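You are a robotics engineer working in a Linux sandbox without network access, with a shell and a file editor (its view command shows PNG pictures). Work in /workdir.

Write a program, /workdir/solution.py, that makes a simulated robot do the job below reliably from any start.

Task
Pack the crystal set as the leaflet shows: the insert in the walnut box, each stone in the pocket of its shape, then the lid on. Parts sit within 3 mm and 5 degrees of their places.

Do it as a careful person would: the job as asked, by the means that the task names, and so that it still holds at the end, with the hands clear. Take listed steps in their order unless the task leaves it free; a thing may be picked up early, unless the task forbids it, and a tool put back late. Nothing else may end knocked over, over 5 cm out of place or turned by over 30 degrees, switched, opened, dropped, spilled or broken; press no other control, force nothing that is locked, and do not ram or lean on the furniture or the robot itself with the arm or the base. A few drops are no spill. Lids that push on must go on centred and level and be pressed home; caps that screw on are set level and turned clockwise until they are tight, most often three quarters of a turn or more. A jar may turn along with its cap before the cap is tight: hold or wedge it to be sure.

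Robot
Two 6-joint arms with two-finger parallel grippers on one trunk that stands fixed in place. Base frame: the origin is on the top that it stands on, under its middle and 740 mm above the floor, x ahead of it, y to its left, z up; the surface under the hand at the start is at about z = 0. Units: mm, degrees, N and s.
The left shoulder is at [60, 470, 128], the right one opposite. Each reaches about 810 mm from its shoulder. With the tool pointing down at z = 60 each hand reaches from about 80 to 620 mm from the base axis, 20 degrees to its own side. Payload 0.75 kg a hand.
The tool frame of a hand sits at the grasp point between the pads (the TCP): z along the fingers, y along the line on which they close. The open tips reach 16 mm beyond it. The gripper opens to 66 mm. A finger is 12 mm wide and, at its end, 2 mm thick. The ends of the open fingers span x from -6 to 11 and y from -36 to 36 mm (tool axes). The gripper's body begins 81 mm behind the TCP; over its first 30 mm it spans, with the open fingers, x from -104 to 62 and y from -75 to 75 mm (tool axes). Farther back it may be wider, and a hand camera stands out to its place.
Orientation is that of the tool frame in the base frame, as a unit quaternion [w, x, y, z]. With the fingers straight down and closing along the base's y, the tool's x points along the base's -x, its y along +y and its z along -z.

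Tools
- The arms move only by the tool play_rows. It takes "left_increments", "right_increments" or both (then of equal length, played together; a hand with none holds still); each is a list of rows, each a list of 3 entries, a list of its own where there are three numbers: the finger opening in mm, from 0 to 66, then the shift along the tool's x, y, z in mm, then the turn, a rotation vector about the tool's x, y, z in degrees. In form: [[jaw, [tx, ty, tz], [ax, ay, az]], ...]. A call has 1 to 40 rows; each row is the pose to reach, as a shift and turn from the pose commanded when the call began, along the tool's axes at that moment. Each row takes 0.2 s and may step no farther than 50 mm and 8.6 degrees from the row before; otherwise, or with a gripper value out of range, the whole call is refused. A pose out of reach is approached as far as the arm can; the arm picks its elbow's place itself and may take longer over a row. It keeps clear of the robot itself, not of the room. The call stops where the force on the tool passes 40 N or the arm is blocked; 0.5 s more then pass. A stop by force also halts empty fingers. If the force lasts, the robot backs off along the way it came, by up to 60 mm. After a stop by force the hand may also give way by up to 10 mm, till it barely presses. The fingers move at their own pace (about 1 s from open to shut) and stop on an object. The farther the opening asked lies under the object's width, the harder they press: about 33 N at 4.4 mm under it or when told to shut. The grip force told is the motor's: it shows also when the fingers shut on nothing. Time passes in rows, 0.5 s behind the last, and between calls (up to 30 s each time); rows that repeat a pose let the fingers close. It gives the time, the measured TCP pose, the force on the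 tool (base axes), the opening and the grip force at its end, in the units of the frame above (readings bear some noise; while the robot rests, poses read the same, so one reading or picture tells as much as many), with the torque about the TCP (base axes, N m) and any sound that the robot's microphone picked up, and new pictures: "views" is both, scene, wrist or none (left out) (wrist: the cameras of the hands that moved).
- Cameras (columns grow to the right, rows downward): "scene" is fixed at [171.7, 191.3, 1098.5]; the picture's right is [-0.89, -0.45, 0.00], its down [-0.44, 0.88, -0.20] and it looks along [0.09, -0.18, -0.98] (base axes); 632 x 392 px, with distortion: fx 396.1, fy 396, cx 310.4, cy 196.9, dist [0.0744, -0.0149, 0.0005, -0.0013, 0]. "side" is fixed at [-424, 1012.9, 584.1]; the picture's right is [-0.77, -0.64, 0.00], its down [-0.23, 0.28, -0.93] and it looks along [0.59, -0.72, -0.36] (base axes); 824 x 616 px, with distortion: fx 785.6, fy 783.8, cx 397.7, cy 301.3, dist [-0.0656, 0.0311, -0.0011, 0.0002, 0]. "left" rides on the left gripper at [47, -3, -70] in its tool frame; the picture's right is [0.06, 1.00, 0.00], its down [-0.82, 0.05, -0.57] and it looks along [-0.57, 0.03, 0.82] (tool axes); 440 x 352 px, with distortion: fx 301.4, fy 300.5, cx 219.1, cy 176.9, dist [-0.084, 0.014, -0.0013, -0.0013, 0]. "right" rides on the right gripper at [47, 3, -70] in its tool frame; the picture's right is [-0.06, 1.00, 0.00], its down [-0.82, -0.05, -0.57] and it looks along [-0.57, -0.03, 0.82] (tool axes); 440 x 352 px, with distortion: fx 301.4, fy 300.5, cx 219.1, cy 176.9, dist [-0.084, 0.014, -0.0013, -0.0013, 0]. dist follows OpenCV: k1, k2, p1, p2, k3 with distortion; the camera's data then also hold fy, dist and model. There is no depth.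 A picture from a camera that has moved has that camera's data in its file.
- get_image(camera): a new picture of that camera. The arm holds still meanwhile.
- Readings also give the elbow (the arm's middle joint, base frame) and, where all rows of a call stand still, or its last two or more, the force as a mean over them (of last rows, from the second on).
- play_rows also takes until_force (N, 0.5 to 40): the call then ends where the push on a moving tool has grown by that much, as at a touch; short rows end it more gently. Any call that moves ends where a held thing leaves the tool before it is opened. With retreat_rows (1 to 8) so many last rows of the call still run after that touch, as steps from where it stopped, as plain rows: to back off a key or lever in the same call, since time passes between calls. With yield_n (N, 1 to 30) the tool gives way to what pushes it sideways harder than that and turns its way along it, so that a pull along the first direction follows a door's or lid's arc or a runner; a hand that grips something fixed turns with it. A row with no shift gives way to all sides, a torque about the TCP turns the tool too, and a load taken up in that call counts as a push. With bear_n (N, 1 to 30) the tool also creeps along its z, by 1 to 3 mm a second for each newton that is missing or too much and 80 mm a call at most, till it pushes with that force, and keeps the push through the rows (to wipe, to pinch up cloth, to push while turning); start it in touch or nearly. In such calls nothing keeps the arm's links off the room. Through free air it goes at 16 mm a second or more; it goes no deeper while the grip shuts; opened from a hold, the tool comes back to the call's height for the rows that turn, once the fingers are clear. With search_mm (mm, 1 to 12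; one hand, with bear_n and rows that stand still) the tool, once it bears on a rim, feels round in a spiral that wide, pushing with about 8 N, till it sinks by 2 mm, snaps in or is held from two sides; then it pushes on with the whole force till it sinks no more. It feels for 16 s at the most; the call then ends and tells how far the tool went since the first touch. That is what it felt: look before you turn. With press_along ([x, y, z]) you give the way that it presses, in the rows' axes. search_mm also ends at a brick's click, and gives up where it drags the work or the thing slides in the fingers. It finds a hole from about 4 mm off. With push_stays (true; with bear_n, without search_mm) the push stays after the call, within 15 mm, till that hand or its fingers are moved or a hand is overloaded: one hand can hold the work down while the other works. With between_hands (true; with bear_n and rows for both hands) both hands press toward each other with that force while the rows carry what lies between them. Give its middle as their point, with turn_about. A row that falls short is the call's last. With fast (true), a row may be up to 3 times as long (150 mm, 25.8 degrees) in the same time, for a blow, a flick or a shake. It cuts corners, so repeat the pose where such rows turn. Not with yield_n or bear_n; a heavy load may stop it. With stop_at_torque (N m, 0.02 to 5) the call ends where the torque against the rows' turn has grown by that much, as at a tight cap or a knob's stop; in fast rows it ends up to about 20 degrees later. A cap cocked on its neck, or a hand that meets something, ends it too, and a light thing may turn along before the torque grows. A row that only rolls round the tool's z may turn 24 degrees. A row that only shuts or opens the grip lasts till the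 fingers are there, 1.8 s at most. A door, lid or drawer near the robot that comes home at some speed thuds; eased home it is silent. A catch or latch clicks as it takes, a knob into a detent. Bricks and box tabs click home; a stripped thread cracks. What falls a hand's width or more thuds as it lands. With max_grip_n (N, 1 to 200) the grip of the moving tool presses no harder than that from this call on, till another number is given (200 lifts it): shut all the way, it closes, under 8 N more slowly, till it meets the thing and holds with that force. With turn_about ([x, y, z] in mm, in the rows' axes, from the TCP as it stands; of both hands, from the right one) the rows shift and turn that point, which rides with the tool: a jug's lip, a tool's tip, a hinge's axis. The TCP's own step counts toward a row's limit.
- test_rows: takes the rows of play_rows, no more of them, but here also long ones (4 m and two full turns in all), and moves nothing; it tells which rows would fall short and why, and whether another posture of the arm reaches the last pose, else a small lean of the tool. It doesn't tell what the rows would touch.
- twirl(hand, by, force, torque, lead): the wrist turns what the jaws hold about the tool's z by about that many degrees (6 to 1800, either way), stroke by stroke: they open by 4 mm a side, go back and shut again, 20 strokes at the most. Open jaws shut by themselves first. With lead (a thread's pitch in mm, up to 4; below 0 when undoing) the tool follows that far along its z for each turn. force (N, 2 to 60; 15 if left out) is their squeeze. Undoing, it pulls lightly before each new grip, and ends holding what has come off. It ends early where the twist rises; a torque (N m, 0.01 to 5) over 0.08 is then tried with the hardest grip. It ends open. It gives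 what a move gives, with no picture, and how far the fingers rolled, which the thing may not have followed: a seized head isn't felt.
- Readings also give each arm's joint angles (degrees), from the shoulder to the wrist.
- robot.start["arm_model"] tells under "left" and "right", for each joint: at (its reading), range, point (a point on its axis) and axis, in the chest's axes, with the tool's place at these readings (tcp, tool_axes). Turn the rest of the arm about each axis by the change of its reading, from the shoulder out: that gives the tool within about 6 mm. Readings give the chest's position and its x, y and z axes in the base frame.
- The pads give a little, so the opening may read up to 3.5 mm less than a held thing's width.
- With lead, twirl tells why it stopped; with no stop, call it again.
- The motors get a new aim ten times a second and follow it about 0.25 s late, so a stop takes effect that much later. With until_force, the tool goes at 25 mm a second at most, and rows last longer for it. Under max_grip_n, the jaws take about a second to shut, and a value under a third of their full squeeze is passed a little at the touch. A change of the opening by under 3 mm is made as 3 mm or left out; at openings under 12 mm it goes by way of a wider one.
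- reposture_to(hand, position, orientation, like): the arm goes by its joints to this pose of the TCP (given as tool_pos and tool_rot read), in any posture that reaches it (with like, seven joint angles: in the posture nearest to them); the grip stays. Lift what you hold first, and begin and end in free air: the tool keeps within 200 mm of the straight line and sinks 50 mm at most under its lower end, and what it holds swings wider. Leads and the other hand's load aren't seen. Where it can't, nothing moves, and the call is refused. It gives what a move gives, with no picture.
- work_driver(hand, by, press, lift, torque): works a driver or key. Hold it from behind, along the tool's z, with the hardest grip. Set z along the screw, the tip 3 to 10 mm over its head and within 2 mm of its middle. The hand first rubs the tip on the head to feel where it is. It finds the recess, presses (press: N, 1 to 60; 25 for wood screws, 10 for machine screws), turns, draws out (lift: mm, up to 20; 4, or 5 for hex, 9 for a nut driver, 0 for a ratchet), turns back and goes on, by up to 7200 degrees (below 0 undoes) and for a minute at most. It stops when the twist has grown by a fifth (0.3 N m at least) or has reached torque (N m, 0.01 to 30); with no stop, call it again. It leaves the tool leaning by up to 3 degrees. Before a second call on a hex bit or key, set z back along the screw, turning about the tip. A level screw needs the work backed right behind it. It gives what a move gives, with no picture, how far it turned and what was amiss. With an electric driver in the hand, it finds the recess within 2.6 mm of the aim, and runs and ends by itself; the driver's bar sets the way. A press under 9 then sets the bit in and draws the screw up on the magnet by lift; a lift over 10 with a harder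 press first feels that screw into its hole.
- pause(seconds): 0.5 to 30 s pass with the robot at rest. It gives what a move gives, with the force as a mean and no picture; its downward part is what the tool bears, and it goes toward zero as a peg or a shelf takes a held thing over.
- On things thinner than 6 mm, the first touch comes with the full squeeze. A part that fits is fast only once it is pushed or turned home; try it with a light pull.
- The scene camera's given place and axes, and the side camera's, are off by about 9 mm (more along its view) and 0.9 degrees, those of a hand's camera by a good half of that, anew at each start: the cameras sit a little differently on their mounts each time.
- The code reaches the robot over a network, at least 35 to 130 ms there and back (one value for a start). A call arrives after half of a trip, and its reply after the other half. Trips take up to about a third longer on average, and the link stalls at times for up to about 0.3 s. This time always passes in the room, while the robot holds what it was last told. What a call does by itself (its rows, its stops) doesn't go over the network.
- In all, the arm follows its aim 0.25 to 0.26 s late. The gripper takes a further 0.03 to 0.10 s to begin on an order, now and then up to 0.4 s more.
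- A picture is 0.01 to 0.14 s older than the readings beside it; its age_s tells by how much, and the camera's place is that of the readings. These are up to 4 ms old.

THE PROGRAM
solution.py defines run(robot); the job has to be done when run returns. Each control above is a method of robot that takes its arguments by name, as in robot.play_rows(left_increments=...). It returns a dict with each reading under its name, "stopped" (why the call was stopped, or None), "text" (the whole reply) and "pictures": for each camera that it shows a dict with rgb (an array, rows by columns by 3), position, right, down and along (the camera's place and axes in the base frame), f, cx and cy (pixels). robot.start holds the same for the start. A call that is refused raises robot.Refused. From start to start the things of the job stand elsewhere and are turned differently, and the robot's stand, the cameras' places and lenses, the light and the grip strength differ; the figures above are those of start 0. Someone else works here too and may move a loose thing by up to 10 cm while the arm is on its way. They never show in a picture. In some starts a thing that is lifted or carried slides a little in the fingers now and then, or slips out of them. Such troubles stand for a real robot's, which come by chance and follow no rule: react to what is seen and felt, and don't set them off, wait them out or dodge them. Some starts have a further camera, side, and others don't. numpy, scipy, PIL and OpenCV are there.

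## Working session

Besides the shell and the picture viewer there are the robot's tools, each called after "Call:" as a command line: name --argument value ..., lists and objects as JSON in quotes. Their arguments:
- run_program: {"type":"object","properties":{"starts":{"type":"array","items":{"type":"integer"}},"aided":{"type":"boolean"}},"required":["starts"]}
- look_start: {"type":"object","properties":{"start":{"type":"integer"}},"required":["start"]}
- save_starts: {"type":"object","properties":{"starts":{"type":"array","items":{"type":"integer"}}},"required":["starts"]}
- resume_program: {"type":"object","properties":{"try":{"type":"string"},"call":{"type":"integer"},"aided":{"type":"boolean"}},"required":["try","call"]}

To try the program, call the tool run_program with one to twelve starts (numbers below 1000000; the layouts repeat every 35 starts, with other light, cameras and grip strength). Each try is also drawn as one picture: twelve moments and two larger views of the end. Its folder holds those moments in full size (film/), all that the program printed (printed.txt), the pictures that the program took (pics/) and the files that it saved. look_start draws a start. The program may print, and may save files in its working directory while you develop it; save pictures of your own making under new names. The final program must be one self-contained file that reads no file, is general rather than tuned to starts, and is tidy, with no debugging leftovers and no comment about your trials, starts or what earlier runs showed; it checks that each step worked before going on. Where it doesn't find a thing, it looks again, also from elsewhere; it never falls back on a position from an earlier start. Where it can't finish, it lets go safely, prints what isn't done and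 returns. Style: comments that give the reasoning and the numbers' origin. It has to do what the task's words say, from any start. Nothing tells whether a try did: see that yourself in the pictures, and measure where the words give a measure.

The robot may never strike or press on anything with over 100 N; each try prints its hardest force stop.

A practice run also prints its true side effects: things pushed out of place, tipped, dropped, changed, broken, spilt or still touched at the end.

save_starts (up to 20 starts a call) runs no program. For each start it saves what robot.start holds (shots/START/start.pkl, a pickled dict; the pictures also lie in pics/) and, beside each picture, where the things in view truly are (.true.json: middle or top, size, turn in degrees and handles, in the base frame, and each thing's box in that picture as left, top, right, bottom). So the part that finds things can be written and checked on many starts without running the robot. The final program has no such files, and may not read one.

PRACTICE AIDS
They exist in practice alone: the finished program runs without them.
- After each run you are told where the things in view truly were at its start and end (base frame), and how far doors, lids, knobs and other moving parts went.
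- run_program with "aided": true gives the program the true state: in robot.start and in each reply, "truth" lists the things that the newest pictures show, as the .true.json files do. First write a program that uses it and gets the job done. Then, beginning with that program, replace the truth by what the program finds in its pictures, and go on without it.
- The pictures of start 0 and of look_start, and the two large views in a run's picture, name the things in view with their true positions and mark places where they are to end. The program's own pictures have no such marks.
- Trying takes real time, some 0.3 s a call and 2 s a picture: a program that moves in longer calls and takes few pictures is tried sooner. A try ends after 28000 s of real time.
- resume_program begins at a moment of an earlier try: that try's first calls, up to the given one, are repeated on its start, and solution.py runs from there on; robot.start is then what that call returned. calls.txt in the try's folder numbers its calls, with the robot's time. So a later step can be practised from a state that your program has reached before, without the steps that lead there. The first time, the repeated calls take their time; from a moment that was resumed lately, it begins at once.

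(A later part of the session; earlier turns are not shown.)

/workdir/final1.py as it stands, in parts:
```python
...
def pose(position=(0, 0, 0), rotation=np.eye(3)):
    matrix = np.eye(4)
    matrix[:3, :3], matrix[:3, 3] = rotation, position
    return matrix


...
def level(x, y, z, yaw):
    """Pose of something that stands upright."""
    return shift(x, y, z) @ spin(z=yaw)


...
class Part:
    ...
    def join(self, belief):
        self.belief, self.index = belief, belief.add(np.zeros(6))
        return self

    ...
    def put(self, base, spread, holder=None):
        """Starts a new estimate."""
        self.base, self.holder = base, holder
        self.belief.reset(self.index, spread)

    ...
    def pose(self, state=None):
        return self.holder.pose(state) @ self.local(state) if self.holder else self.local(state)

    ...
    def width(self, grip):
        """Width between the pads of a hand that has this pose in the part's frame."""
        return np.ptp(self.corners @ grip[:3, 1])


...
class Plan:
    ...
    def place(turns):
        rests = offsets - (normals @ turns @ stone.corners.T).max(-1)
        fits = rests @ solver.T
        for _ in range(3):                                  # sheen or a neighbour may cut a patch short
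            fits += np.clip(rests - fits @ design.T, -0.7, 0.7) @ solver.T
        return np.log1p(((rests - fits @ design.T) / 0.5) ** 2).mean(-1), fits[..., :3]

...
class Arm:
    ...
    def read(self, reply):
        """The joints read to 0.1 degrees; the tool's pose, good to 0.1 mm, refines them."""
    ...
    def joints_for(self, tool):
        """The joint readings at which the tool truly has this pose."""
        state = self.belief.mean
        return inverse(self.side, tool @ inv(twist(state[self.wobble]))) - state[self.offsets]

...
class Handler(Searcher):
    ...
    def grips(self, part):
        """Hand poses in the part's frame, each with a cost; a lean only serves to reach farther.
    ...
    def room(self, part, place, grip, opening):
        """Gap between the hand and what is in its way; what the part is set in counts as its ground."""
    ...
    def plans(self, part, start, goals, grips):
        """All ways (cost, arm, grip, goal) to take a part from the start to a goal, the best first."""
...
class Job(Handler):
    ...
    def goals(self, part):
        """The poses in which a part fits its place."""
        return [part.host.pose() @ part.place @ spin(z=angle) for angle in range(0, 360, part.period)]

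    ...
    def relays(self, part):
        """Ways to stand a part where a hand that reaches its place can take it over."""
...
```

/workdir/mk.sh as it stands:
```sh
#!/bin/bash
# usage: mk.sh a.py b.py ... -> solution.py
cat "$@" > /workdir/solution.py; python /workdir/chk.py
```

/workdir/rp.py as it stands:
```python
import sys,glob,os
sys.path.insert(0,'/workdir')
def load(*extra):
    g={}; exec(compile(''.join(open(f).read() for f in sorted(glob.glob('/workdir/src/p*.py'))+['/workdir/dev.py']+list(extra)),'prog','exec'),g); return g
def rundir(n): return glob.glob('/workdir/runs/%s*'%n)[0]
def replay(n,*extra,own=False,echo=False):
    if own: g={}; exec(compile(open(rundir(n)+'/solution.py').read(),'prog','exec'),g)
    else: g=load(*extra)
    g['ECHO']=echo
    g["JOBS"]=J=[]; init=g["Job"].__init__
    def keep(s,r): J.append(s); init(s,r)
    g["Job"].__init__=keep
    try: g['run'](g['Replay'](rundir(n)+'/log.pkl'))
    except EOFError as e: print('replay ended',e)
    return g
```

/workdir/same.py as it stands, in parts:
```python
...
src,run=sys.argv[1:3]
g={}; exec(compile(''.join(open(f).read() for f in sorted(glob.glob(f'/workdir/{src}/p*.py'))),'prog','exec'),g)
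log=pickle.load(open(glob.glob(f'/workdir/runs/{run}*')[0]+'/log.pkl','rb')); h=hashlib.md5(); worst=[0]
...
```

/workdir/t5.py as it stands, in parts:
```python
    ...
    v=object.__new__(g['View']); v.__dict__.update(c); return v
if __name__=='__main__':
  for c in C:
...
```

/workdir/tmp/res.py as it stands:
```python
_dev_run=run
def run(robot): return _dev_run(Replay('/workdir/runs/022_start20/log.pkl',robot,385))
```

Call:
run_program --starts '[106,108,110,111,112,115]'

```text
start 106: the program ran to its end; ended at 610 s after 380 calls; force stops 0; side effects: none; picture: runs/028_start106/film.png
truly, at the start (base frame, mm): pocket insert middle [365.0, 211.0, 11.0], turned 4.0 degrees; jasper cube middle [299.0, -310.0, 15.0], turned -80.0 degrees; carnelian drop middle [246.0, -234.0, 15.0], turned -25.0 degrees; calcite star middle [175.0, -298.0, 15.0], turned -85.0 degrees; aventurine heart middle [369.0, -245.0, 15.0], turned -130.0 degrees; amazonite oval middle [181.0, -229.0, 15.0], turned -35.0 degrees; lapis diamond middle [236.0, -304.0, 15.0], turned -120.0 degrees; amethyst point middle [307.0, -240.0, 18.0], turned -75.0 degrees; walnut lid middle [354.0, 382.0, 17.0], turned -23.0 degrees; walnut box middle [274.0, 10.0, 10.0], turned -90.0 degrees; sorting tray middle [272.0, -272.0, 5.0], turned -95.0 degrees; leaflet middle [582.0, -67.0, 133.0], turned -86.0 degrees; barrel bead middle [258.0, -509.0, 22.0], turned -90.0 degrees
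truly, at the end (base frame, mm): pocket insert middle [276.0, 9.0, 17.0], turned -90.0 degrees; jasper cube middle [277.0, 130.0, 30.0], turned 0.0 degrees; carnelian drop middle [277.0, 89.0, 30.0], turned -89.0 degrees; calcite star middle [276.0, 50.0, 30.0], turned -89.0 degrees; aventurine heart middle [275.0, 9.0, 30.0], turned -90.0 degrees; amazonite oval middle [276.0, -30.0, 30.0], turned -90.0 degrees; lapis diamond middle [275.0, -71.0, 30.0], turned -89.0 degrees; amethyst point middle [275.0, -111.0, 33.0], turned -29.0 degrees; walnut lid middle [276.0, 9.0, 37.0], turned -90.0 degrees; barrel bead middle [258.0, -509.0, 22.0], turned -90.0 degrees; sorting tray middle [272.0, -272.0, 5.0], turned -95.0 degrees; round bead middle [258.0, -565.0, 19.0], turned -90.0 degrees; wheel bead middle [314.0, -565.0, 15.0], turned -90.0 degrees; bead board middle [314.0, -565.0, 7.0], turned -90.0 degrees; faceted bead middle [370.0, -565.0, 18.0], turned -90.0 degrees; wheel bead middle [258.0, -621.0, 15.0], turned -90.0 degrees
the lid is not where it was; looking again
The set is packed.

start 108: the program ran to its end; ended at 620 s after 399 calls; force stops 0; side effects: none; picture: runs/028_start108/film.png
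truly, at the start (base frame, mm): pocket insert middle [327.0, 84.0, 11.0], turned -89.0 degrees; jasper cube middle [355.0, -274.0, 15.0], turned -71.0 degrees; carnelian drop middle [290.0, -208.0, 15.0], turned -16.0 degrees; calcite star middle [230.0, -283.0, 15.0], turned -76.0 degrees; aventurine heart middle [414.0, -200.0, 15.0], turned -121.0 degrees; amazonite oval middle [225.0, -213.0, 15.0], turned -26.0 degrees; lapis diamond middle [292.0, -279.0, 15.0], turned -111.0 degrees; amethyst point middle [352.0, -204.0, 18.0], turned -66.0 degrees; walnut lid middle [353.0, 429.0, 17.0], turned -60.0 degrees; sorting tray middle [322.0, -242.0, 5.0], turned -86.0 degrees; walnut box middle [224.0, 60.0, 10.0], turned -90.0 degrees; leaflet middle [578.0, 60.0, 133.0], turned -90.0 degrees; barrel bead middle [208.0, -459.0, 22.0], turned -90.0 degrees; faceted bead middle [320.0, -515.0, 18.0], turned -90.0 degrees; wheel bead middle [264.0, -515.0, 15.0], turned -90.0 degrees; round bead middle [208.0, -515.0, 19.0], turned -90.0 degrees
truly, at the end (base frame, mm): pocket insert middle [225.0, 60.0, 17.0], turned -90.0 degrees; jasper cube middle [225.0, 180.0, 29.0], turned 0.0 degrees; carnelian drop middle [228.0, 140.0, 29.0], turned -90.0 degrees; calcite star middle [225.0, 101.0, 29.0], turned -90.0 degrees; aventurine heart middle [225.0, 59.0, 29.0], turned -91.0 degrees; amazonite oval middle [226.0, 21.0, 29.0], turned -90.0 degrees; lapis diamond middle [225.0, -21.0, 29.0], turned -90.0 degrees; amethyst point middle [225.0, -61.0, 33.0], turned -31.0 degrees; walnut lid middle [225.0, 60.0, 37.0], turned -90.0 degrees; barrel bead middle [208.0, -459.0, 22.0], turned -90.0 degrees; round bead middle [208.0, -515.0, 19.0], turned -90.0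 degrees; wheel bead middle [264.0, -515.0, 15.0], turned -90.0 degrees; bead board middle [264.0, -515.0, 7.0], turned -90.0 degrees; faceted bead middle [320.0, -515.0, 18.0], turned -90.0 degrees; wheel bead middle [208.0, -571.0, 15.0], turned -90.0 degrees; wheel bead middle [264.0, -571.0, 15.0], turned -90.0 degrees
the insert is not where it was; looking again
The set is packed.

start 110: the program ran to its end; ended at 665 s after 416 calls; force stops 0; side effects: none; picture: runs/028_start110/film.png
truly, at the start (base frame, mm): pocket insert middle [327.0, 298.0, 11.0], turned 3.0 degrees; jasper cube middle [309.0, -260.0, 15.0], turned -76.0 degrees; carnelian drop middle [251.0, -188.0, 15.0], turned -21.0 degrees; calcite star middle [184.0, -257.0, 15.0], turned -81.0 degrees; aventurine heart middle [375.0, -191.0, 15.0], turned -126.0 degrees; amazonite oval middle [185.0, -187.0, 15.0], turned -31.0 degrees; lapis diamond middle [246.0, -259.0, 15.0], turned -116.0 degrees; amethyst point middle [312.0, -190.0, 18.0], turned -71.0 degrees; walnut lid middle [419.0, 432.0, 17.0], turned -23.0 degrees; sorting tray middle [279.0, -225.0, 5.0], turned -91.0 degrees; leaflet middle [558.0, -10.0, 133.0], turned -98.0 degrees; walnut box middle [224.0, 60.0, 10.0], turned -90.0 degrees; barrel bead middle [208.0, -459.0, 22.0], turned -90.0 degrees
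truly, at the end (base frame, mm): pocket insert middle [225.0, 58.0, 17.0], turned -90.0 degrees; jasper cube middle [225.0, 178.0, 30.0], turned 88.0 degrees; carnelian drop middle [226.0, 138.0, 30.0], turned -90.0 degrees; calcite star middle [225.0, 98.0, 30.0], turned -90.0 degrees; aventurine heart middle [224.0, 58.0, 30.0], turned -90.0 degrees; amazonite oval middle [225.0, 17.0, 30.0], turned -90.0 degrees; lapis diamond middle [224.0, -22.0, 30.0], turned -90.0 degrees; amethyst point middle [225.0, -61.0, 33.0], turned -30.0 degrees; walnut lid middle [225.0, 59.0, 37.0], turned -90.0 degrees; barrel bead middle [208.0, -459.0, 22.0], turned -90.0 degrees; round bead middle [208.0, -515.0, 19.0], turned -90.0 degrees; wheel bead middle [264.0, -515.0, 15.0], turned -90.0 degrees; bead board middle [264.0, -515.0, 7.0], turned -90.0 degrees; faceted bead middle [320.0, -515.0, 18.0], turned -90.0 degrees; wheel bead middle [208.0, -571.0, 15.0], turned -90.0 degrees; wheel bead middle [264.0, -571.0, 15.0], turned -90.0 degrees
the insert has slipped out of the fingers; looking again
The set is packed.

start 111: the program ran to its end; ended at 698 s after 457 calls; force stops 0; side effects: none; picture: runs/028_start111/film.png
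truly, at the start (base frame, mm): pocket insert middle [458.0, 164.0, 11.0], turned -85.0 degrees; jasper cube middle [358.0, -268.0, 15.0], turned -85.0 degrees; carnelian drop middle [311.0, -188.0, 15.0], turned -30.0 degrees; calcite star middle [234.0, -246.0, 15.0], turned -90.0 degrees; aventurine heart middle [433.0, -210.0, 15.0], turned -135.0 degrees; amazonite oval middle [247.0, -177.0, 15.0], turned -40.0 degrees; lapis diamond middle [296.0, -257.0, 15.0], turned -125.0 degrees; amethyst point middle [372.0, -199.0, 18.0], turned -80.0 degrees; walnut lid middle [363.0, 267.0, 17.0], turned -89.0 degrees; sorting tray middle [334.0, -228.0, 5.0], turned -100.0 degrees; walnut box middle [274.0, 60.0, 10.0], turned -90.0 degrees; leaflet middle [622.0, 88.0, 133.0], turned -92.0 degrees; barrel bead middle [258.0, -459.0, 22.0], turned -90.0 degrees; faceted bead middle [370.0, -515.0, 18.0], turned -90.0 degrees; wheel bead middle [314.0, -515.0, 15.0], turned -90.0 degrees; bead board middle [314.0, -515.0, 7.0], turned -90.0 degrees
truly, at the end (base frame, mm): pocket insert middle [276.0, 58.0, 17.0], turned -90.0 degrees; jasper cube middle [276.0, 177.0, 30.0], turned 91.0 degrees; carnelian drop middle [278.0, 138.0, 30.0], turned -90.0 degrees; calcite star middle [275.0, 98.0, 30.0], turned -30.0 degrees; aventurine heart middle [276.0, 58.0, 30.0], turned -90.0 degrees; amazonite oval middle [276.0, 18.0, 30.0], turned -90.0 degrees; lapis diamond middle [276.0, -23.0, 30.0], turned -90.0 degrees; amethyst point middle [276.0, -63.0, 33.0], turned -30.0 degrees; walnut lid middle [276.0, 58.0, 37.0], turned -90.0 degrees; barrel bead middle [258.0, -459.0, 22.0], turned -90.0 degrees; round bead middle [258.0, -515.0, 19.0], turned -90.0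 degrees; wheel bead middle [314.0, -515.0, 15.0], turned -90.0 degrees; bead board middle [314.0, -515.0, 7.0], turned -90.0 degrees; faceted bead middle [370.0, -515.0, 18.0], turned -90.0 degrees; wheel bead middle [258.0, -571.0, 15.0], turned -90.0 degrees; wheel bead middle [314.0, -571.0, 15.0], turned -90.0 degrees
the lid is not where it was; looking again
The set is packed.

start 112: the program ran to its end; ended at 691 s after 460 calls; force stops 0; side effects: none; picture: runs/028_start112/film.png
truly, at the start (base frame, mm): pocket insert middle [324.0, 306.0, 11.0], turned 2.0 degrees; jasper cube middle [324.0, -251.0, 15.0], turned -78.0 degrees; carnelian drop middle [268.0, -177.0, 15.0], turned -23.0 degrees; calcite star middle [199.0, -244.0, 15.0], turned -83.0 degrees; aventurine heart middle [392.0, -184.0, 15.0], turned -128.0 degrees; amazonite oval middle [203.0, -175.0, 15.0], turned -33.0 degrees; lapis diamond middle [261.0, -248.0, 15.0], turned -118.0 degrees; amethyst point middle [330.0, -181.0, 18.0], turned -73.0 degrees; walnut lid middle [446.0, 461.0, 17.0], turned 160.0 degrees; walnut box middle [274.0, 110.0, 10.0], turned -90.0 degrees; sorting tray middle [296.0, -215.0, 5.0], turned -93.0 degrees; leaflet middle [630.0, 32.0, 133.0], turned -88.0 degrees; barrel bead middle [258.0, -409.0, 22.0], turned -90.0 degrees; faceted bead middle [370.0, -465.0, 18.0], turned -90.0 degrees; wheel bead middle [314.0, -465.0, 15.0], turned -90.0 degrees; round bead middle [258.0, -465.0, 19.0], turned -90.0 degrees
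truly, at the end (base frame, mm): pocket insert middle [276.0, 108.0, 17.0], turned -90.0 degrees; jasper cube middle [277.0, 229.0, 29.0], turned 0.0 degrees; carnelian drop middle [276.0, 188.0, 29.0], turned -90.0 degrees; calcite star middle [276.0, 149.0, 29.0], turned -30.0 degrees; aventurine heart middle [275.0, 108.0, 29.0], turned -91.0 degrees; amazonite oval middle [276.0, 69.0, 29.0], turned -89.0 degrees; lapis diamond middle [276.0, 29.0, 29.0], turned -90.0 degrees; amethyst point middle [275.0, -11.0, 33.0], turned -33.0 degrees; walnut lid middle [276.0, 108.0, 37.0], turned -90.0 degrees; barrel bead middle [258.0, -409.0, 22.0], turned -90.0 degrees; round bead middle [258.0, -465.0, 19.0], turned -90.0 degrees; wheel bead middle [314.0, -465.0, 15.0], turned -90.0 degrees; bead board middle [314.0, -465.0, 7.0], turned -90.0 degrees; wheel bead middle [258.0, -521.0, 15.0], turned -90.0 degrees; faceted bead middle [370.0, -465.0, 18.0], turned -90.0 degrees; wheel bead middle [314.0, -521.0, 15.0], turned -90.0 degrees
the drop is not where it was; looking again
The set is packed.

start 115: the program ran to its end; ended at 644 s after 403 calls; force stops 0; side effects: none; picture: runs/028_start115/film.png
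truly, at the start (base frame, mm): pocket insert middle [398.0, 76.0, 11.0], turned -84.0 degrees; jasper cube middle [367.0, -268.0, 15.0], turned -79.0 degrees; carnelian drop middle [313.0, -192.0, 15.0], turned -24.0 degrees; calcite star middle [242.0, -258.0, 15.0], turned -84.0 degrees; aventurine heart middle [436.0, -202.0, 15.0], turned -129.0 degrees; amazonite oval middle [247.0, -188.0, 15.0], turned -34.0 degrees; lapis diamond middle [304.0, -263.0, 15.0], turned -119.0 degrees; amethyst point middle [374.0, -198.0, 18.0], turned -74.0 degrees; walnut lid middle [429.0, 466.0, 17.0], turned -151.0 degrees; sorting tray middle [339.0, -230.0, 5.0], turned -94.0 degrees; walnut box middle [274.0, 60.0, 10.0], turned -90.0 degrees; leaflet middle [612.0, 30.0, 133.0], turned -87.0 degrees; barrel bead middle [258.0, -459.0, 22.0], turned -90.0 degrees
truly, at the end (base frame, mm): pocket insert middle [276.0, 58.0, 17.0], turned -90.0 degrees; jasper cube middle [277.0, 178.0, 30.0], turned 90.0 degrees; carnelian drop middle [278.0, 138.0, 30.0], turned -90.0 degrees; calcite star middle [276.0, 98.0, 30.0], turned -30.0 degrees; aventurine heart middle [276.0, 57.0, 30.0], turned -90.0 degrees; amazonite oval middle [276.0, 19.0, 30.0], turned -91.0 degrees; lapis diamond middle [276.0, -21.0, 30.0], turned -90.0 degrees; amethyst point middle [276.0, -63.0, 33.0], turned -30.0 degrees; walnut lid middle [276.0, 57.0, 37.0], turned -90.0 degrees; barrel bead middle [258.0, -459.0, 22.0], turned -90.0 degrees; round bead middle [258.0, -515.0, 19.0], turned -90.0 degrees; wheel bead middle [314.0, -515.0, 15.0], turned -90.0 degrees; bead board middle [314.0, -515.0, 7.0], turned -90.0 degrees; faceted bead middle [370.0, -515.0, 18.0], turned -90.0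 degrees; wheel bead middle [258.0, -571.0, 15.0], turned -90.0 degrees; wheel bead middle [314.0, -571.0, 15.0], turned -90.0 degrees
The set is packed.
```

View /workdir/runs/028_start110/film.png

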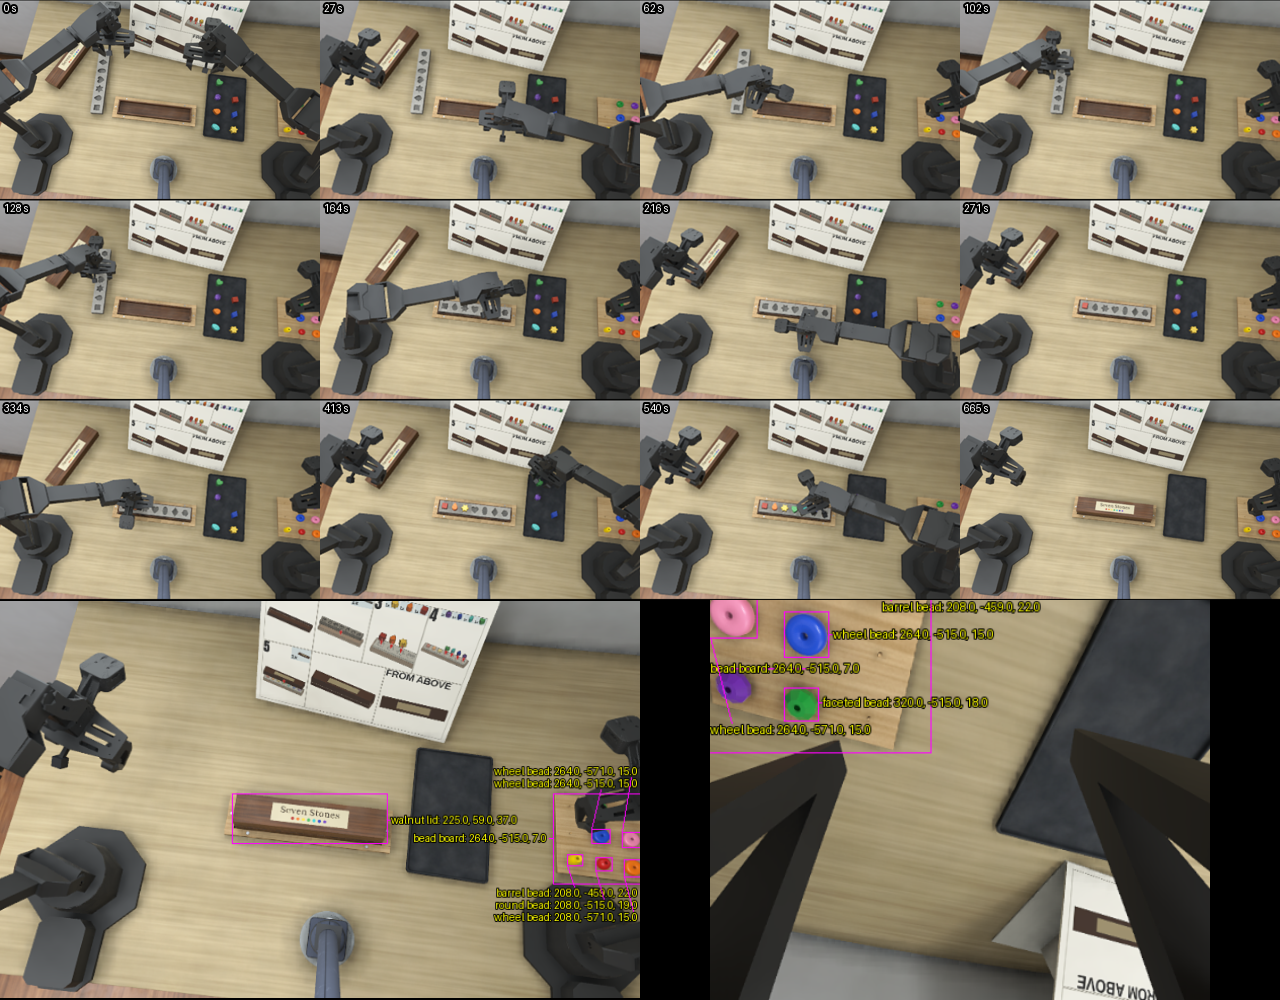

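View /workdir/start0/pics/000_scene.png

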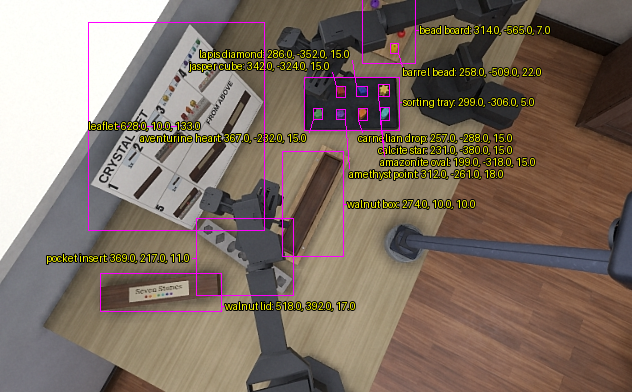

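Call:
run_program --starts '[117,142,179,218,254,291]'

```text
start 117: the program ran to its end; ended at 648 s after 401 calls; force stops 0; side effects: none; picture: runs/029_start117/film.png
truly, at the start (base frame, mm): pocket insert middle [390.0, 340.0, 11.0], turned 11.0 degrees; jasper cube middle [260.0, -201.0, 15.0], turned -81.0 degrees; carnelian drop middle [208.0, -124.0, 15.0], turned -26.0 degrees; calcite star middle [136.0, -188.0, 15.0], turned -86.0 degrees; aventurine heart middle [332.0, -137.0, 15.0], turned -131.0 degrees; amazonite oval middle [143.0, -118.0, 15.0], turned -36.0 degrees; lapis diamond middle [198.0, -194.0, 15.0], turned -121.0 degrees; amethyst point middle [270.0, -131.0, 18.0], turned -76.0 degrees; walnut lid middle [323.0, 490.0, 17.0], turned -18.0 degrees; faceted bead middle [320.0, -465.0, 18.0], turned -90.0 degrees; faceted bead middle [320.0, -521.0, 18.0], turned -90.0 degrees; wheel bead middle [264.0, -465.0, 15.0], turned -90.0 degrees; walnut box middle [224.0, 110.0, 10.0], turned -90.0 degrees; wheel bead middle [264.0, -521.0, 15.0], turned -90.0 degrees; sample sun catcher middle [499.0, -700.0, 158.0], turned -90.0 degrees; bead board middle [264.0, -465.0, 7.0], turned -90.0 degrees
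truly, at the end (base frame, mm): pocket insert middle [226.0, 108.0, 17.0], turned -90.0 degrees; jasper cube middle [227.0, 228.0, 29.0], turned 0.0 degrees; carnelian drop middle [228.0, 188.0, 29.0], turned -90.0 degrees; calcite star middle [227.0, 149.0, 30.0], turned -30.0 degrees; aventurine heart middle [225.0, 109.0, 30.0], turned -90.0 degrees; amazonite oval middle [227.0, 69.0, 30.0], turned -89.0 degrees; lapis diamond middle [227.0, 29.0, 30.0], turned -90.0 degrees; amethyst point middle [226.0, -12.0, 33.0], turned -30.0 degrees; walnut lid middle [226.0, 109.0, 37.0], turned -90.0 degrees; barrel bead middle [208.0, -409.0, 22.0], turned -90.0 degrees; round bead middle [208.0, -465.0, 19.0], turned -90.0 degrees; wheel bead middle [264.0, -465.0, 15.0], turned -90.0 degrees; bead board middle [264.0, -465.0, 7.0], turned -90.0 degrees; faceted bead middle [320.0, -465.0, 18.0], turned -90.0 degrees; wheel bead middle [208.0, -521.0, 15.0], turned -90.0 degrees; wheel bead middle [264.0, -521.0, 15.0], turned -90.0 degrees
The set is packed.

start 142: the program ran to its end; ended at 615 s after 398 calls; force stops 0; side effects: none; picture: runs/029_start142/film.png
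truly, at the start (base frame, mm): pocket insert middle [393.0, 3.0, 11.0], turned -103.0 degrees; jasper cube middle [263.0, -333.0, 15.0], turned -91.0 degrees; carnelian drop middle [225.0, -249.0, 15.0], turned -36.0 degrees; calcite star middle [143.0, -299.0, 15.0], turned -96.0 degrees; aventurine heart middle [344.0, -283.0, 15.0], turned -141.0 degrees; amazonite oval middle [162.0, -232.0, 15.0], turned -46.0 degrees; lapis diamond middle [202.0, -316.0, 15.0], turned -131.0 degrees; amethyst point middle [284.0, -266.0, 18.0], turned -86.0 degrees; walnut lid middle [260.0, 339.0, 17.0], turned 6.0 degrees; walnut box middle [274.0, 10.0, 10.0], turned -90.0 degrees; faceted bead middle [370.0, -565.0, 18.0], turned -90.0 degrees; barrel bead middle [258.0, -509.0, 22.0], turned -90.0 degrees; sorting tray middle [244.0, -291.0, 5.0], turned -106.0 degrees; leaflet middle [621.0, -14.0, 133.0], turned -91.0 degrees; wheel bead middle [314.0, -565.0, 15.0], turned -90.0 degrees; bead board middle [314.0, -565.0, 7.0], turned -90.0 degrees
truly, at the end (base frame, mm): pocket insert middle [276.0, 10.0, 17.0], turned -90.0 degrees; jasper cube middle [276.0, 131.0, 30.0], turned 0.0 degrees; carnelian drop middle [277.0, 90.0, 30.0], turned -90.0 degrees; calcite star middle [276.0, 50.0, 30.0], turned -89.0 degrees; aventurine heart middle [276.0, 10.0, 30.0], turned -90.0 degrees; amazonite oval middle [276.0, -30.0, 30.0], turned -89.0 degrees; lapis diamond middle [275.0, -70.0, 30.0], turned -89.0 degrees; amethyst point middle [276.0, -109.0, 33.0], turned -89.0 degrees; walnut lid middle [276.0, 10.0, 37.0], turned -90.0 degrees; barrel bead middle [258.0, -509.0, 22.0], turned -90.0 degrees; sorting tray middle [244.0, -292.0, 5.0], turned -106.0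 degrees; round bead middle [258.0, -565.0, 19.0], turned -90.0 degrees; wheel bead middle [314.0, -565.0, 15.0], turned -90.0 degrees; bead board middle [314.0, -565.0, 7.0], turned -90.0 degrees; faceted bead middle [370.0, -565.0, 18.0], turned -90.0 degrees; wheel bead middle [258.0, -621.0, 15.0], turned -90.0 degrees
The set is packed.

start 179: the program ran to its end; ended at 699 s after 444 calls; force stops 0; side effects: none; picture: runs/029_start179/film.png
truly, at the start (base frame, mm): pocket insert middle [270.0, 193.0, 11.0], turned -12.0 degrees; jasper cube middle [394.0, -341.0, 15.0], turned -61.0 degrees; carnelian drop middle [319.0, -287.0, 15.0], turned -6.0 degrees; calcite star middle [273.0, -371.0, 15.0], turned -66.0 degrees; aventurine heart middle [439.0, -257.0, 15.0], turned -111.0 degrees; amazonite oval middle [256.0, -303.0, 15.0], turned -16.0 degrees; lapis diamond middle [333.0, -356.0, 15.0], turned -101.0 degrees; amethyst point middle [379.0, -273.0, 18.0], turned -56.0 degrees; walnut lid middle [438.0, 331.0, 17.0], turned 167.0 degrees; walnut box middle [274.0, -40.0, 10.0], turned -90.0 degrees; sorting tray middle [356.0, -314.0, 5.0], turned -76.0 degrees; leaflet middle [628.0, -40.0, 133.0], turned -90.0 degrees; barrel bead middle [258.0, -559.0, 22.0], turned -90.0 degrees; wheel bead middle [314.0, -615.0, 15.0], turned -90.0 degrees; faceted bead middle [370.0, -615.0, 18.0], turned -90.0 degrees; round bead middle [258.0, -615.0, 19.0], turned -90.0 degrees
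truly, at the end (base frame, mm): pocket insert middle [275.0, -38.0, 17.0], turned -90.0 degrees; jasper cube middle [275.0, 82.0, 29.0], turned 0.0 degrees; carnelian drop middle [276.0, 42.0, 29.0], turned -90.0 degrees; calcite star middle [275.0, 1.0, 30.0], turned -29.0 degrees; aventurine heart middle [181.0, -6.0, 11.0], turned 29.0 degrees; amazonite oval middle [256.0, -303.0, 15.0], turned -16.0 degrees; lapis diamond middle [333.0, -356.0, 15.0], turned -101.0 degrees; amethyst point middle [379.0, -273.0, 18.0], turned -56.0 degrees; walnut lid middle [438.0, 331.0, 17.0], turned 167.0 degrees; barrel bead middle [258.0, -559.0, 22.0], turned -90.0 degrees; sorting tray middle [356.0, -314.0, 5.0], turned -76.0 degrees; round bead middle [258.0, -615.0, 19.0], turned -90.0 degrees; wheel bead middle [314.0, -615.0, 15.0], turned -90.0 degrees; bead board middle [314.0, -615.0, 7.0], turned -90.0 degrees; faceted bead middle [370.0, -615.0, 18.0], turned -90.0 degrees; wheel bead middle [258.0, -671.0, 15.0], turned -90.0 degrees
Stopped: the heart would not go into its place. Not packed: heart, oval, diamond, amethyst, lid.

start 218: the program ran to its end; ended at 559 s after 351 calls; force stops 0; side effects: none; picture: runs/029_start218/film.png
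truly, at the start (base frame, mm): pocket insert middle [346.0, 1.0, 11.0], turned -74.0 degrees; jasper cube middle [275.0, -336.0, 15.0], turned -94.0 degrees; carnelian drop middle [241.0, -250.0, 15.0], turned -39.0 degrees; calcite star middle [157.0, -296.0, 15.0], turned -99.0 degrees; aventurine heart middle [358.0, -290.0, 15.0], turned -144.0 degrees; amazonite oval middle [179.0, -229.0, 15.0], turned -49.0 degrees; lapis diamond middle [215.0, -316.0, 15.0], turned -134.0 degrees; amethyst point middle [299.0, -271.0, 18.0], turned -89.0 degrees; walnut lid middle [279.0, 361.0, 17.0], turned -59.0 degrees; walnut box middle [224.0, 10.0, 10.0], turned -90.0 degrees; leaflet middle [570.0, -113.0, 133.0], turned -88.0 degrees; sorting tray middle [258.0, -293.0, 5.0], turned -109.0 degrees; barrel bead middle [208.0, -509.0, 22.0], turned -90.0 degrees
truly, at the end (base frame, mm): pocket insert middle [226.0, 9.0, 17.0], turned -90.0 degrees; jasper cube middle [226.0, 129.0, 29.0], turned -1.0 degrees; carnelian drop middle [227.0, 89.0, 29.0], turned -90.0 degrees; calcite star middle [227.0, 49.0, 30.0], turned -90.0 degrees; aventurine heart middle [225.0, 9.0, 30.0], turned -90.0 degrees; amazonite oval middle [227.0, -31.0, 30.0], turned -89.0 degrees; lapis diamond middle [226.0, -72.0, 30.0], turned -90.0 degrees; amethyst point middle [227.0, -111.0, 33.0], turned -30.0 degrees; walnut lid middle [226.0, 9.0, 37.0], turned -90.0 degrees; barrel bead middle [208.0, -509.0, 22.0], turned -90.0 degrees; sorting tray middle [258.0, -293.0, 5.0], turned -109.0 degrees; round bead middle [208.0, -565.0, 19.0], turned -90.0 degrees; wheel bead middle [264.0, -565.0, 15.0], turned -90.0 degrees; bead board middle [264.0, -565.0, 7.0], turned -90.0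 degrees; faceted bead middle [320.0, -565.0, 18.0], turned -90.0 degrees; wheel bead middle [264.0, -621.0, 15.0], turned -90.0 degrees
The set is packed.

start 254: the program ran to its end; ended at 630 s after 384 calls; force stops 0; side effects: none; picture: runs/029_start254/film.png
truly, at the start (base frame, mm): pocket insert middle [345.0, 40.0, 11.0], turned 111.0 degrees; jasper cube middle [341.0, -378.0, 15.0], turned -73.0 degrees; carnelian drop middle [279.0, -310.0, 15.0], turned -18.0 degrees; calcite star middle [216.0, -383.0, 15.0], turned -78.0 degrees; aventurine heart middle [402.0, -305.0, 15.0], turned -123.0 degrees; amazonite oval middle [213.0, -313.0, 15.0], turned -28.0 degrees; lapis diamond middle [278.0, -381.0, 15.0], turned -113.0 degrees; amethyst point middle [340.0, -308.0, 18.0], turned -68.0 degrees; walnut lid middle [376.0, 366.0, 17.0], turned 117.0 degrees; walnut box middle [224.0, -40.0, 10.0], turned -90.0 degrees; leaflet middle [543.0, -33.0, 133.0], turned -90.0 degrees; sorting tray middle [310.0, -344.0, 5.0], turned -88.0 degrees; barrel bead middle [208.0, -559.0, 22.0], turned -90.0 degrees; faceted bead middle [320.0, -615.0, 18.0], turned -90.0 degrees; wheel bead middle [264.0, -615.0, 15.0], turned -90.0 degrees; bead board middle [264.0, -615.0, 7.0], turned -90.0 degrees
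truly, at the end (base frame, mm): pocket insert middle [226.0, -40.0, 17.0], turned -90.0 degrees; jasper cube middle [225.0, 79.0, 30.0], turned 0.0 degrees; carnelian drop middle [227.0, 40.0, 30.0], turned -90.0 degrees; calcite star middle [226.0, 1.0, 30.0], turned -30.0 degrees; amazonite oval middle [226.0, -80.0, 30.0], turned -90.0 degrees; lapis diamond middle [226.0, -121.0, 30.0], turned -90.0 degrees; amethyst point middle [227.0, -160.0, 33.0], turned -30.0 degrees; walnut lid middle [226.0, -40.0, 37.0], turned -90.0 degrees; sorting tray middle [310.0, -344.0, 5.0], turned -88.0 degrees; barrel bead middle [208.0, -559.0, 22.0], turned -90.0 degrees; round bead middle [208.0, -615.0, 19.0], turned -90.0 degrees; wheel bead middle [264.0, -615.0, 15.0], turned -90.0 degrees; faceted bead middle [320.0, -615.0, 18.0], turned -90.0 degrees; bead board middle [264.0, -615.0, 7.0], turned -90.0 degrees; wheel bead middle [264.0, -671.0, 15.0], turned -90.0 degrees; wheel bead middle [208.0, -671.0, 15.0], turned -90.0 degrees
The set is packed.

start 291: the program ran to its end; ended at 692 s after 446 calls; force stops 0; side effects: none; picture: runs/029_start291/film.png
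truly, at the start (base frame, mm): pocket insert middle [369.0, 335.0, 11.0], turned 0.0 degrees; jasper cube middle [355.0, -252.0, 15.0], turned -54.0 degrees; carnelian drop middle [275.0, -206.0, 15.0], turned 1.0 degrees; calcite star middle [238.0, -296.0, 15.0], turned -59.0 degrees; aventurine heart middle [391.0, -163.0, 15.0], turned -104.0 degrees; amazonite oval middle [214.0, -230.0, 15.0], turned -9.0 degrees; lapis diamond middle [296.0, -274.0, 15.0], turned -94.0 degrees; amethyst point middle [333.0, -186.0, 18.0], turned -49.0 degrees; walnut lid middle [331.0, 474.0, 17.0], turned 30.0 degrees; walnut box middle [274.0, 110.0, 10.0], turned -90.0 degrees; sorting tray middle [315.0, -230.0, 5.0], turned -69.0 degrees; leaflet middle [614.0, 68.0, 133.0], turned -96.0 degrees; barrel bead middle [258.0, -409.0, 22.0], turned -90.0 degrees; round bead middle [258.0, -465.0, 19.0], turned -90.0 degrees; wheel bead middle [314.0, -465.0, 15.0], turned -90.0 degrees
truly, at the end (base frame, mm): pocket insert middle [276.0, 108.0, 17.0], turned -90.0 degrees; jasper cube middle [276.0, 227.0, 30.0], turned 0.0 degrees; carnelian drop middle [277.0, 187.0, 30.0], turned -90.0 degrees; calcite star middle [276.0, 148.0, 30.0], turned -30.0 degrees; aventurine heart middle [275.0, 108.0, 29.0], turned -90.0 degrees; amazonite oval middle [275.0, 68.0, 29.0], turned -89.0 degrees; lapis diamond middle [275.0, 28.0, 29.0], turned -90.0 degrees; amethyst point middle [276.0, -12.0, 33.0], turned -29.0 degrees; walnut lid middle [276.0, 107.0, 37.0], turned -90.0 degrees; barrel bead middle [258.0, -409.0, 22.0], turned -90.0 degrees; round bead middle [258.0, -465.0, 19.0], turned -90.0 degrees; wheel bead middle [314.0, -465.0, 15.0], turned -90.0 degrees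; bead board middle [314.0, -465.0, 7.0], turned -90.0 degrees; wheel bead middle [258.0, -521.0, 15.0], turned -90.0 degrees; faceted bead middle [370.0, -465.0, 18.0], turned -90.0 degrees; wheel bead middle [314.0, -521.0, 15.0], turned -90.0 degrees
the star is not where it was; looking again
the lid has slipped out of the fingers; looking again
The set is packed.
```

View /workdir/runs/029_start179/film.png

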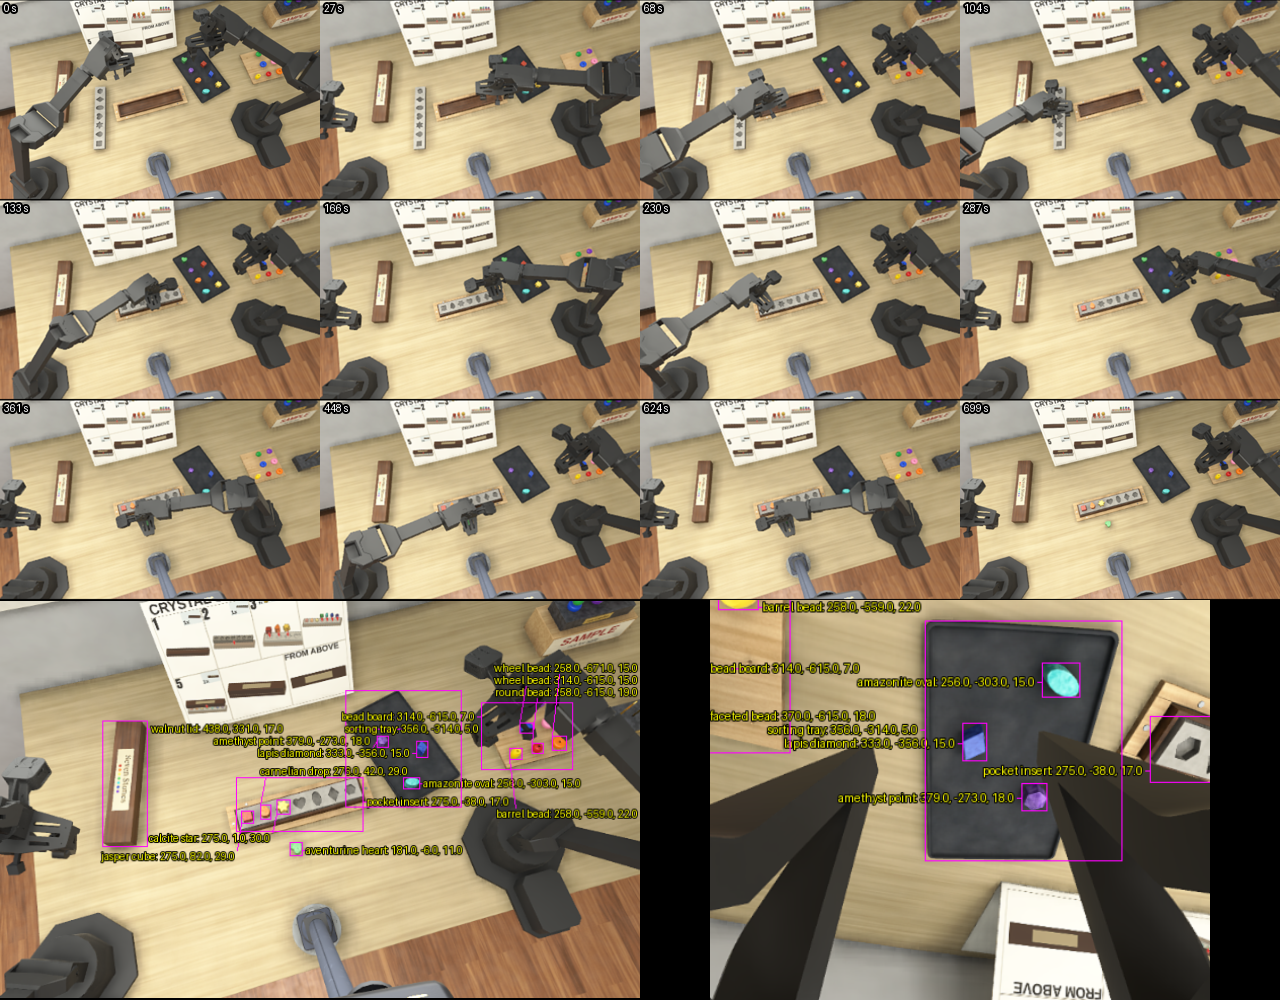

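```bash
cd /workdir; ls runs/029_start179 runs/029_start254; ls runs/029_start254/pics | tail -32 | tr '\n' ' '; head -5 runs/029_start179/calls.txt; sed -n 1,16p dev.py; sed -n 46,200p dev.py; cat res.sh nt.sh fin.py
```

```text
runs/029_start179:
calls.txt
film
film.png
pics
printed.txt
solution.py

runs/029_start254:
calls.txt
film
film.png
pics
printed.txt
solution.py
310_left.json 310_left.png 319_left.json 319_left.png 323_left.json 323_left.png 328_left.json 328_left.png 329_left.json 329_left.png 330_left.json 330_left.png 359_left.json 359_left.png 362_right.json 362_right.png 364_left.json 364_left.png 388_left.json 388_left.png 391_right.json 391_right.png 393_left.json 393_left.png 411_left.json 411_left.png 414_right.json 414_right.png 427_right.json 427_right.png 428_right.json 428_right.png 1 3.4 s play_rows
2 7.4 s play_rows
3 9.4 s play_rows
4 14.3 s play_rows
5 15.2 s play_rows
# ---- development only
import pickle as _pk, time as _tm, os as _os
np.set_printoptions(precision=2, suppress=True, linewidth=200)
NOTE=[]
def note(*a):
    t=' '.join(str(round(x,2)) if isinstance(x,float) else str(x) for x in a); NOTE.append(t)
    if ECHO: print(t)
ECHO=False
class Logged:
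    def __init__(s,robot): s.r=robot; s.start=robot.start; s.Refused=robot.Refused; s.log=[('start',{},robot.start)]; s.pics=0
    def __getattr__(s,n):
        def f(**k):
            r=getattr(s.r,n)(**k); s.log.append((n,k,r))
            if r.get('stopped'): note('  STOP',len(s.log)-1,r['stopped'])
            return r
        return f
_real_run=globals().get('run')
def run(robot):
    t0=_tm.time(); r=Logged(robot); ROBOT[:]=[r]; KEEP[0]=isinstance(robot,Replay) and not robot.live
    try: (globals().get('experiment') or _real_run)(r)
    finally:
        if not isinstance(robot,Replay) or robot.live:
            _pk.dump(r.log,open('log.pkl','wb')); open('notes.txt','w').write('\n'.join(NOTE)+'\n')
        print('calls',len(r.log),'pics',sum(bool(e[2].get('pictures')) for e in r.log),'real',round(_tm.time()-t0),'sim',[e[2]['time'] for e in r.log if 'time' in e[2]][-1])
def TRUE(p):
    for e in ROBOT[0].log[::-1][:3]:
        for t in e[2].get('truth') or []:
            if p.name in t['name']: return 'true',t['centre'],t['yaw'],t['tilt'],t['foot_top_z']
def _spy(cls,name,fmt):
    if cls not in globals() or not hasattr(globals()[cls],name): return
    C=globals()[cls]; f=getattr(C,name)
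    def g(self,*a,**k):
        c=len(ROBOT[0].log)-1 if ROBOT else 0
        try: r=f(self,*a,**k)
        except Exception as e: note(f'#{c}-{len(ROBOT[0].log)-1} {name} !!',repr(e)); raise
        note(f'#{c}-{len(ROBOT[0].log)-1 if ROBOT else 0} {name}',*fmt(self,r,*a)); return r
    setattr(C,name,g)
_spy('Job','take',lambda s,r,a,p,g:(a.side,p.name,'w',a.opening,'lean',round(lean(a.pose())),'off',untwist(p.local()@g),'at',p.pose()[:3,3]))
_spy('Job','measure_held',lambda s,r,v,p:(p.name,untwist(inv(p.base)@p.local())))
_spy('Job','lower',lambda s,r,a,p,g,d:(p.name,amiss(p.pose(),g),a.force,TRUE(p)))
_spy('Job','measure',lambda s,r,p,*v:(p.name,untwist(s.offset(p)) if r else None,TRUE(p)))
_spy('Job','press',lambda s,r,p,x:(p.name,x,TRUE(p)))
_spy('Job','set_down',lambda s,r,a,p,g:(p.name,r,'goal tilt',round(tilt(g)),'lean',round(lean(a.pose())),g[:3,3],TRUE(p)))
_spy('Job','examine',lambda s,r,p,spot,*_:(p.name,r,spot,*(() if not r else (p.middle(),round(tilt(p.pose())),round(heading(p.pose())))),TRUE(p)))
_spy('Job','review',lambda s,r:())
if 0: _spy('Job','locate',lambda s,r,v,p:(p.name,r,None if p.base is None else p.pose()[:3,3],None if p.base is None else heading(p.pose())))
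_nudge=Arm.nudge
def _logged_nudge(self,step,point):
    import sys; L=sys._getframe(1).f_locals
    note(f'     n{len(ROBOT[0].log)-1} e',L.get('error'),'F',self.force,'spot',L.get('spot') if isinstance(L.get('spot'),int) else '','step',np.round(step,1)); return _nudge(self,step,point)
Arm.nudge=_logged_nudge
#!/bin/bash
# res.sh RUN CALL extra.py... : build that replays RUN's log up to CALL and then goes live (use with resume_program)
r=$1; c=$2; shift; shift
printf "_dev_run=run\ndef run(robot): return _dev_run(Replay('/workdir/runs/$r/log.pkl',robot,$c))\n" > tmp/res.py
./mk.sh src/p*.py dev.py "$@" tmp/res.py
#!/bin/bash
# nt.sh RUN [pattern] : step lines of a run
d=$(ls -d /workdir/runs/$1* | head -1)
grep -v "   fit" $d/notes.txt | grep -v "measure_held" | grep -v "^#30-30 locate" | grep -E "${2:-^#|STOP}" | sed -E 's/ +/ /g; s/\[ /[/g' | cut -c1-${3:-200}
"""fin.py RUNPREFIX... : final true offsets relative to the insert (aided runs)"""
import sys,glob,pickle,numpy as np
names=['cube','drop','star','heart','oval','diamond','amethyst']; per=[90,360,60,360,180,180,60]
for d in sorted(set(sum([glob.glob('/workdir/runs/%s*'%a) for a in sys.argv[1:]],[]))):
    L=pickle.load(open(d+'/log.pkl','rb')); T={}
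    for e in L:
        for t in e[2].get('truth') or []: T[t['name']]=t
    g=lambda n:next(t for k,t in T.items() if n in k)
    ins=g('insert'); s=''
    for n,p in zip(names,per):
        t=g(n); s+=' %s %+d/%d%s'%(n[:2],(t['yaw']-ins['yaw']+p/2)%p-p/2,t['centre'][2],'' if t['tilt']<2 else 't%d'%t['tilt'])
    print(d.split('/')[-1],'ins',ins['centre'][2],s,'lid',np.subtract(g('walnut lid')['centre'],ins['centre']),g('walnut lid')['tilt'])
```

```bash
cd /workdir && ls runs/029_start254/pics | sed 's/\..*//' | uniq | sort -n | tail -22 | tr '\n' ' '; cat fake.py | head -40
cat > pl1.py <<'EOF'
import glob,pickle,numpy as np,sys
np.set_printoptions(precision=1,suppress=True)
def make(src='src'):
    g={}; exec(compile(''.join(open(f).read() for f in sorted(glob.glob(f'/workdir/{src}/p*.py'))),'prog','exec'),g)
    class R: start=pickle.load(open('/workdir/shots/4/start.pkl','rb'))
    return g,R
def setup(g,R,bx,by,upto,iy=0):
    J=g['Job'](R); level=g['level']; z=np.zeros(6)
    J.cradle.put(level(bx,by,0,-90),z); J.box.put(g['pose'](),z,J.cradle); J.insert.put(J.insert.place,z,J.box)
    for s in J.stones[:upto]: s.put(s.place,z,J.insert); s.packed=True
    return J
if __name__=='__main__':
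    g,R=make()
    J=setup(g,R,275,-38,3); h=J.stones[3]; h.put(g['level'](181,-6,0,29),np.zeros(6))
    for c,a,gr,goal in J.plans(h,h.pose(),J.goals(h),J.grips(h))[:6]:
        print(round(c,1),a.side,'lean',round(g['lean'](gr)),'z',gr[2,3].round(1),'room',J.room(h,goal,gr,h.width(gr)+11).round(1),a.joints_for(goal@gr))
EOF
python pl1.py
```

```text
292_right 293_right 302_right 304_right 305_right 309_left 310_left 319_left 323_left 328_left 329_left 330_left 359_left 362_right 364_left 388_left 391_right 393_left 411_left 414_right 427_right 428_right # kinematic stand-in (blank pictures) for catching plain coding errors
from rp import *
import pickle,numpy as np
13.8 left lean 0 z 24.6 room -0.4 [-66.9  45.9  53.9  -0.   80.2 113.1]
16.8 left lean 0 z 28.1 room -0.4 [-66.9  45.7  53.5  -0.   80.8 113.1]
18.0 right lean 0 z 24.6 room -0.4 [  63.3   30.9   81.     0.    68.2 -116.7]
20.8 right lean 0 z 24.6 room -2.3 [62.8 31.3 80.2 -0.  68.5 62.8]
21.0 right lean 0 z 28.1 room -0.4 [  63.3   30.6   80.7    0.    68.7 -116.7]
21.3 left lean 10 z 24.8 room 0.3 [-63.4  50.7  45.3  -8.9  88.5 117.2]
```

```bash
cd /workdir && ls shots | tr '\n' ' '; ls shots/4/pics; python - <<'EOF'
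import json
print(json.dumps(json.load(open('/workdir/shots/4/pics/000_scene.true.json')))[:900])
EOF
python - <<'EOF'
import sys; sys.path.insert(0,'/workdir')
from pl1 import *
g,R=make()
for d in (0,.5,1,1.5,2):
    J=setup(g,R,275,-38,3); h=J.stones[3]; h.put(g['level'](181,-6,0,29),np.zeros(6)); s=J.stones[2]; s.put(s.place@g['shift'](x=d),np.zeros(6),J.insert)
    print(d,round(J.plans(h,h.pose(),J.goals(h),J.grips(h))[0][0],1),'relays',len(J.relays(h)))
import cv2
ims=[cv2.imread('/workdir/runs/029_start254/pics/%s.png'%n) for n in ('302_right','304_right','305_right','309_left','310_left','319_left')]
cv2.imwrite('/workdir/tmp/m.png',np.vstack([np.hstack(ims[:3]),np.hstack(ims[3:])]))
EOF
```

```text
0 1 10 11 12 13 14 15 16 17 18 19 2 20 21 22 23 24 25 26 27 28 29 3 30 31 32 33 34 4 5 6 7 8 9 000_left.json
000_left.png
000_left.true.json
000_right.json
000_right.png
000_right.true.json
000_scene.json
000_scene.png
000_scene.true.json
000_side.json
000_side.png
000_side.true.json
{"time_s": 0.0, "things": [{"name": "pocket insert", "centre": [270.0, 194.0, 11.0], "size": [285.0, 47.0, 22.0], "yaw": -12.0, "tilt": 0, "foot_top_z": [0.0, 22.0], "box": [192, 178, 217, 299]}, {"name": "jasper cube", "centre": [394.0, -341.0, 15.0], "size": [21.0, 21.0, 21.0], "yaw": -61.0, "tilt": 0, "foot_top_z": [4.0, 25.0], "box": [391, 124, 403, 137]}, {"name": "carnelian drop", "centre": [319.0, -287.0, 15.0], "size": [21.0, 28.0, 21.0], "yaw": -6.0, "tilt": 0, "foot_top_z": [4.0, 25.0], "box": [380, 157, 393, 167]}, {"name": "calcite star", "centre": [273.0, -371.0, 15.0], "size": [31.0, 27.0, 21.0], "yaw": -66.0, "tilt": 0, "foot_top_z": [4.0, 25.0], "box": [418, 163, 432, 176]}, {"name": "aventurine heart", "centre": [439.0, -257.0, 15.0], "size": [28.0, 26.0, 21.0], "yaw":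 -111.0, "tilt": 0, "foot_top_z": [4.0, 25.0], "box": [354, 118, 366, 130]}, {"name": "amazonite oval", Traceback (most recent call last):
  File "<stdin>", line 6, in <module>
  File "prog", line 1716, in relays
  File "prog", line 1708, in bare_places
IndexError: index 1 is out of bounds for axis 0 with size 1
```

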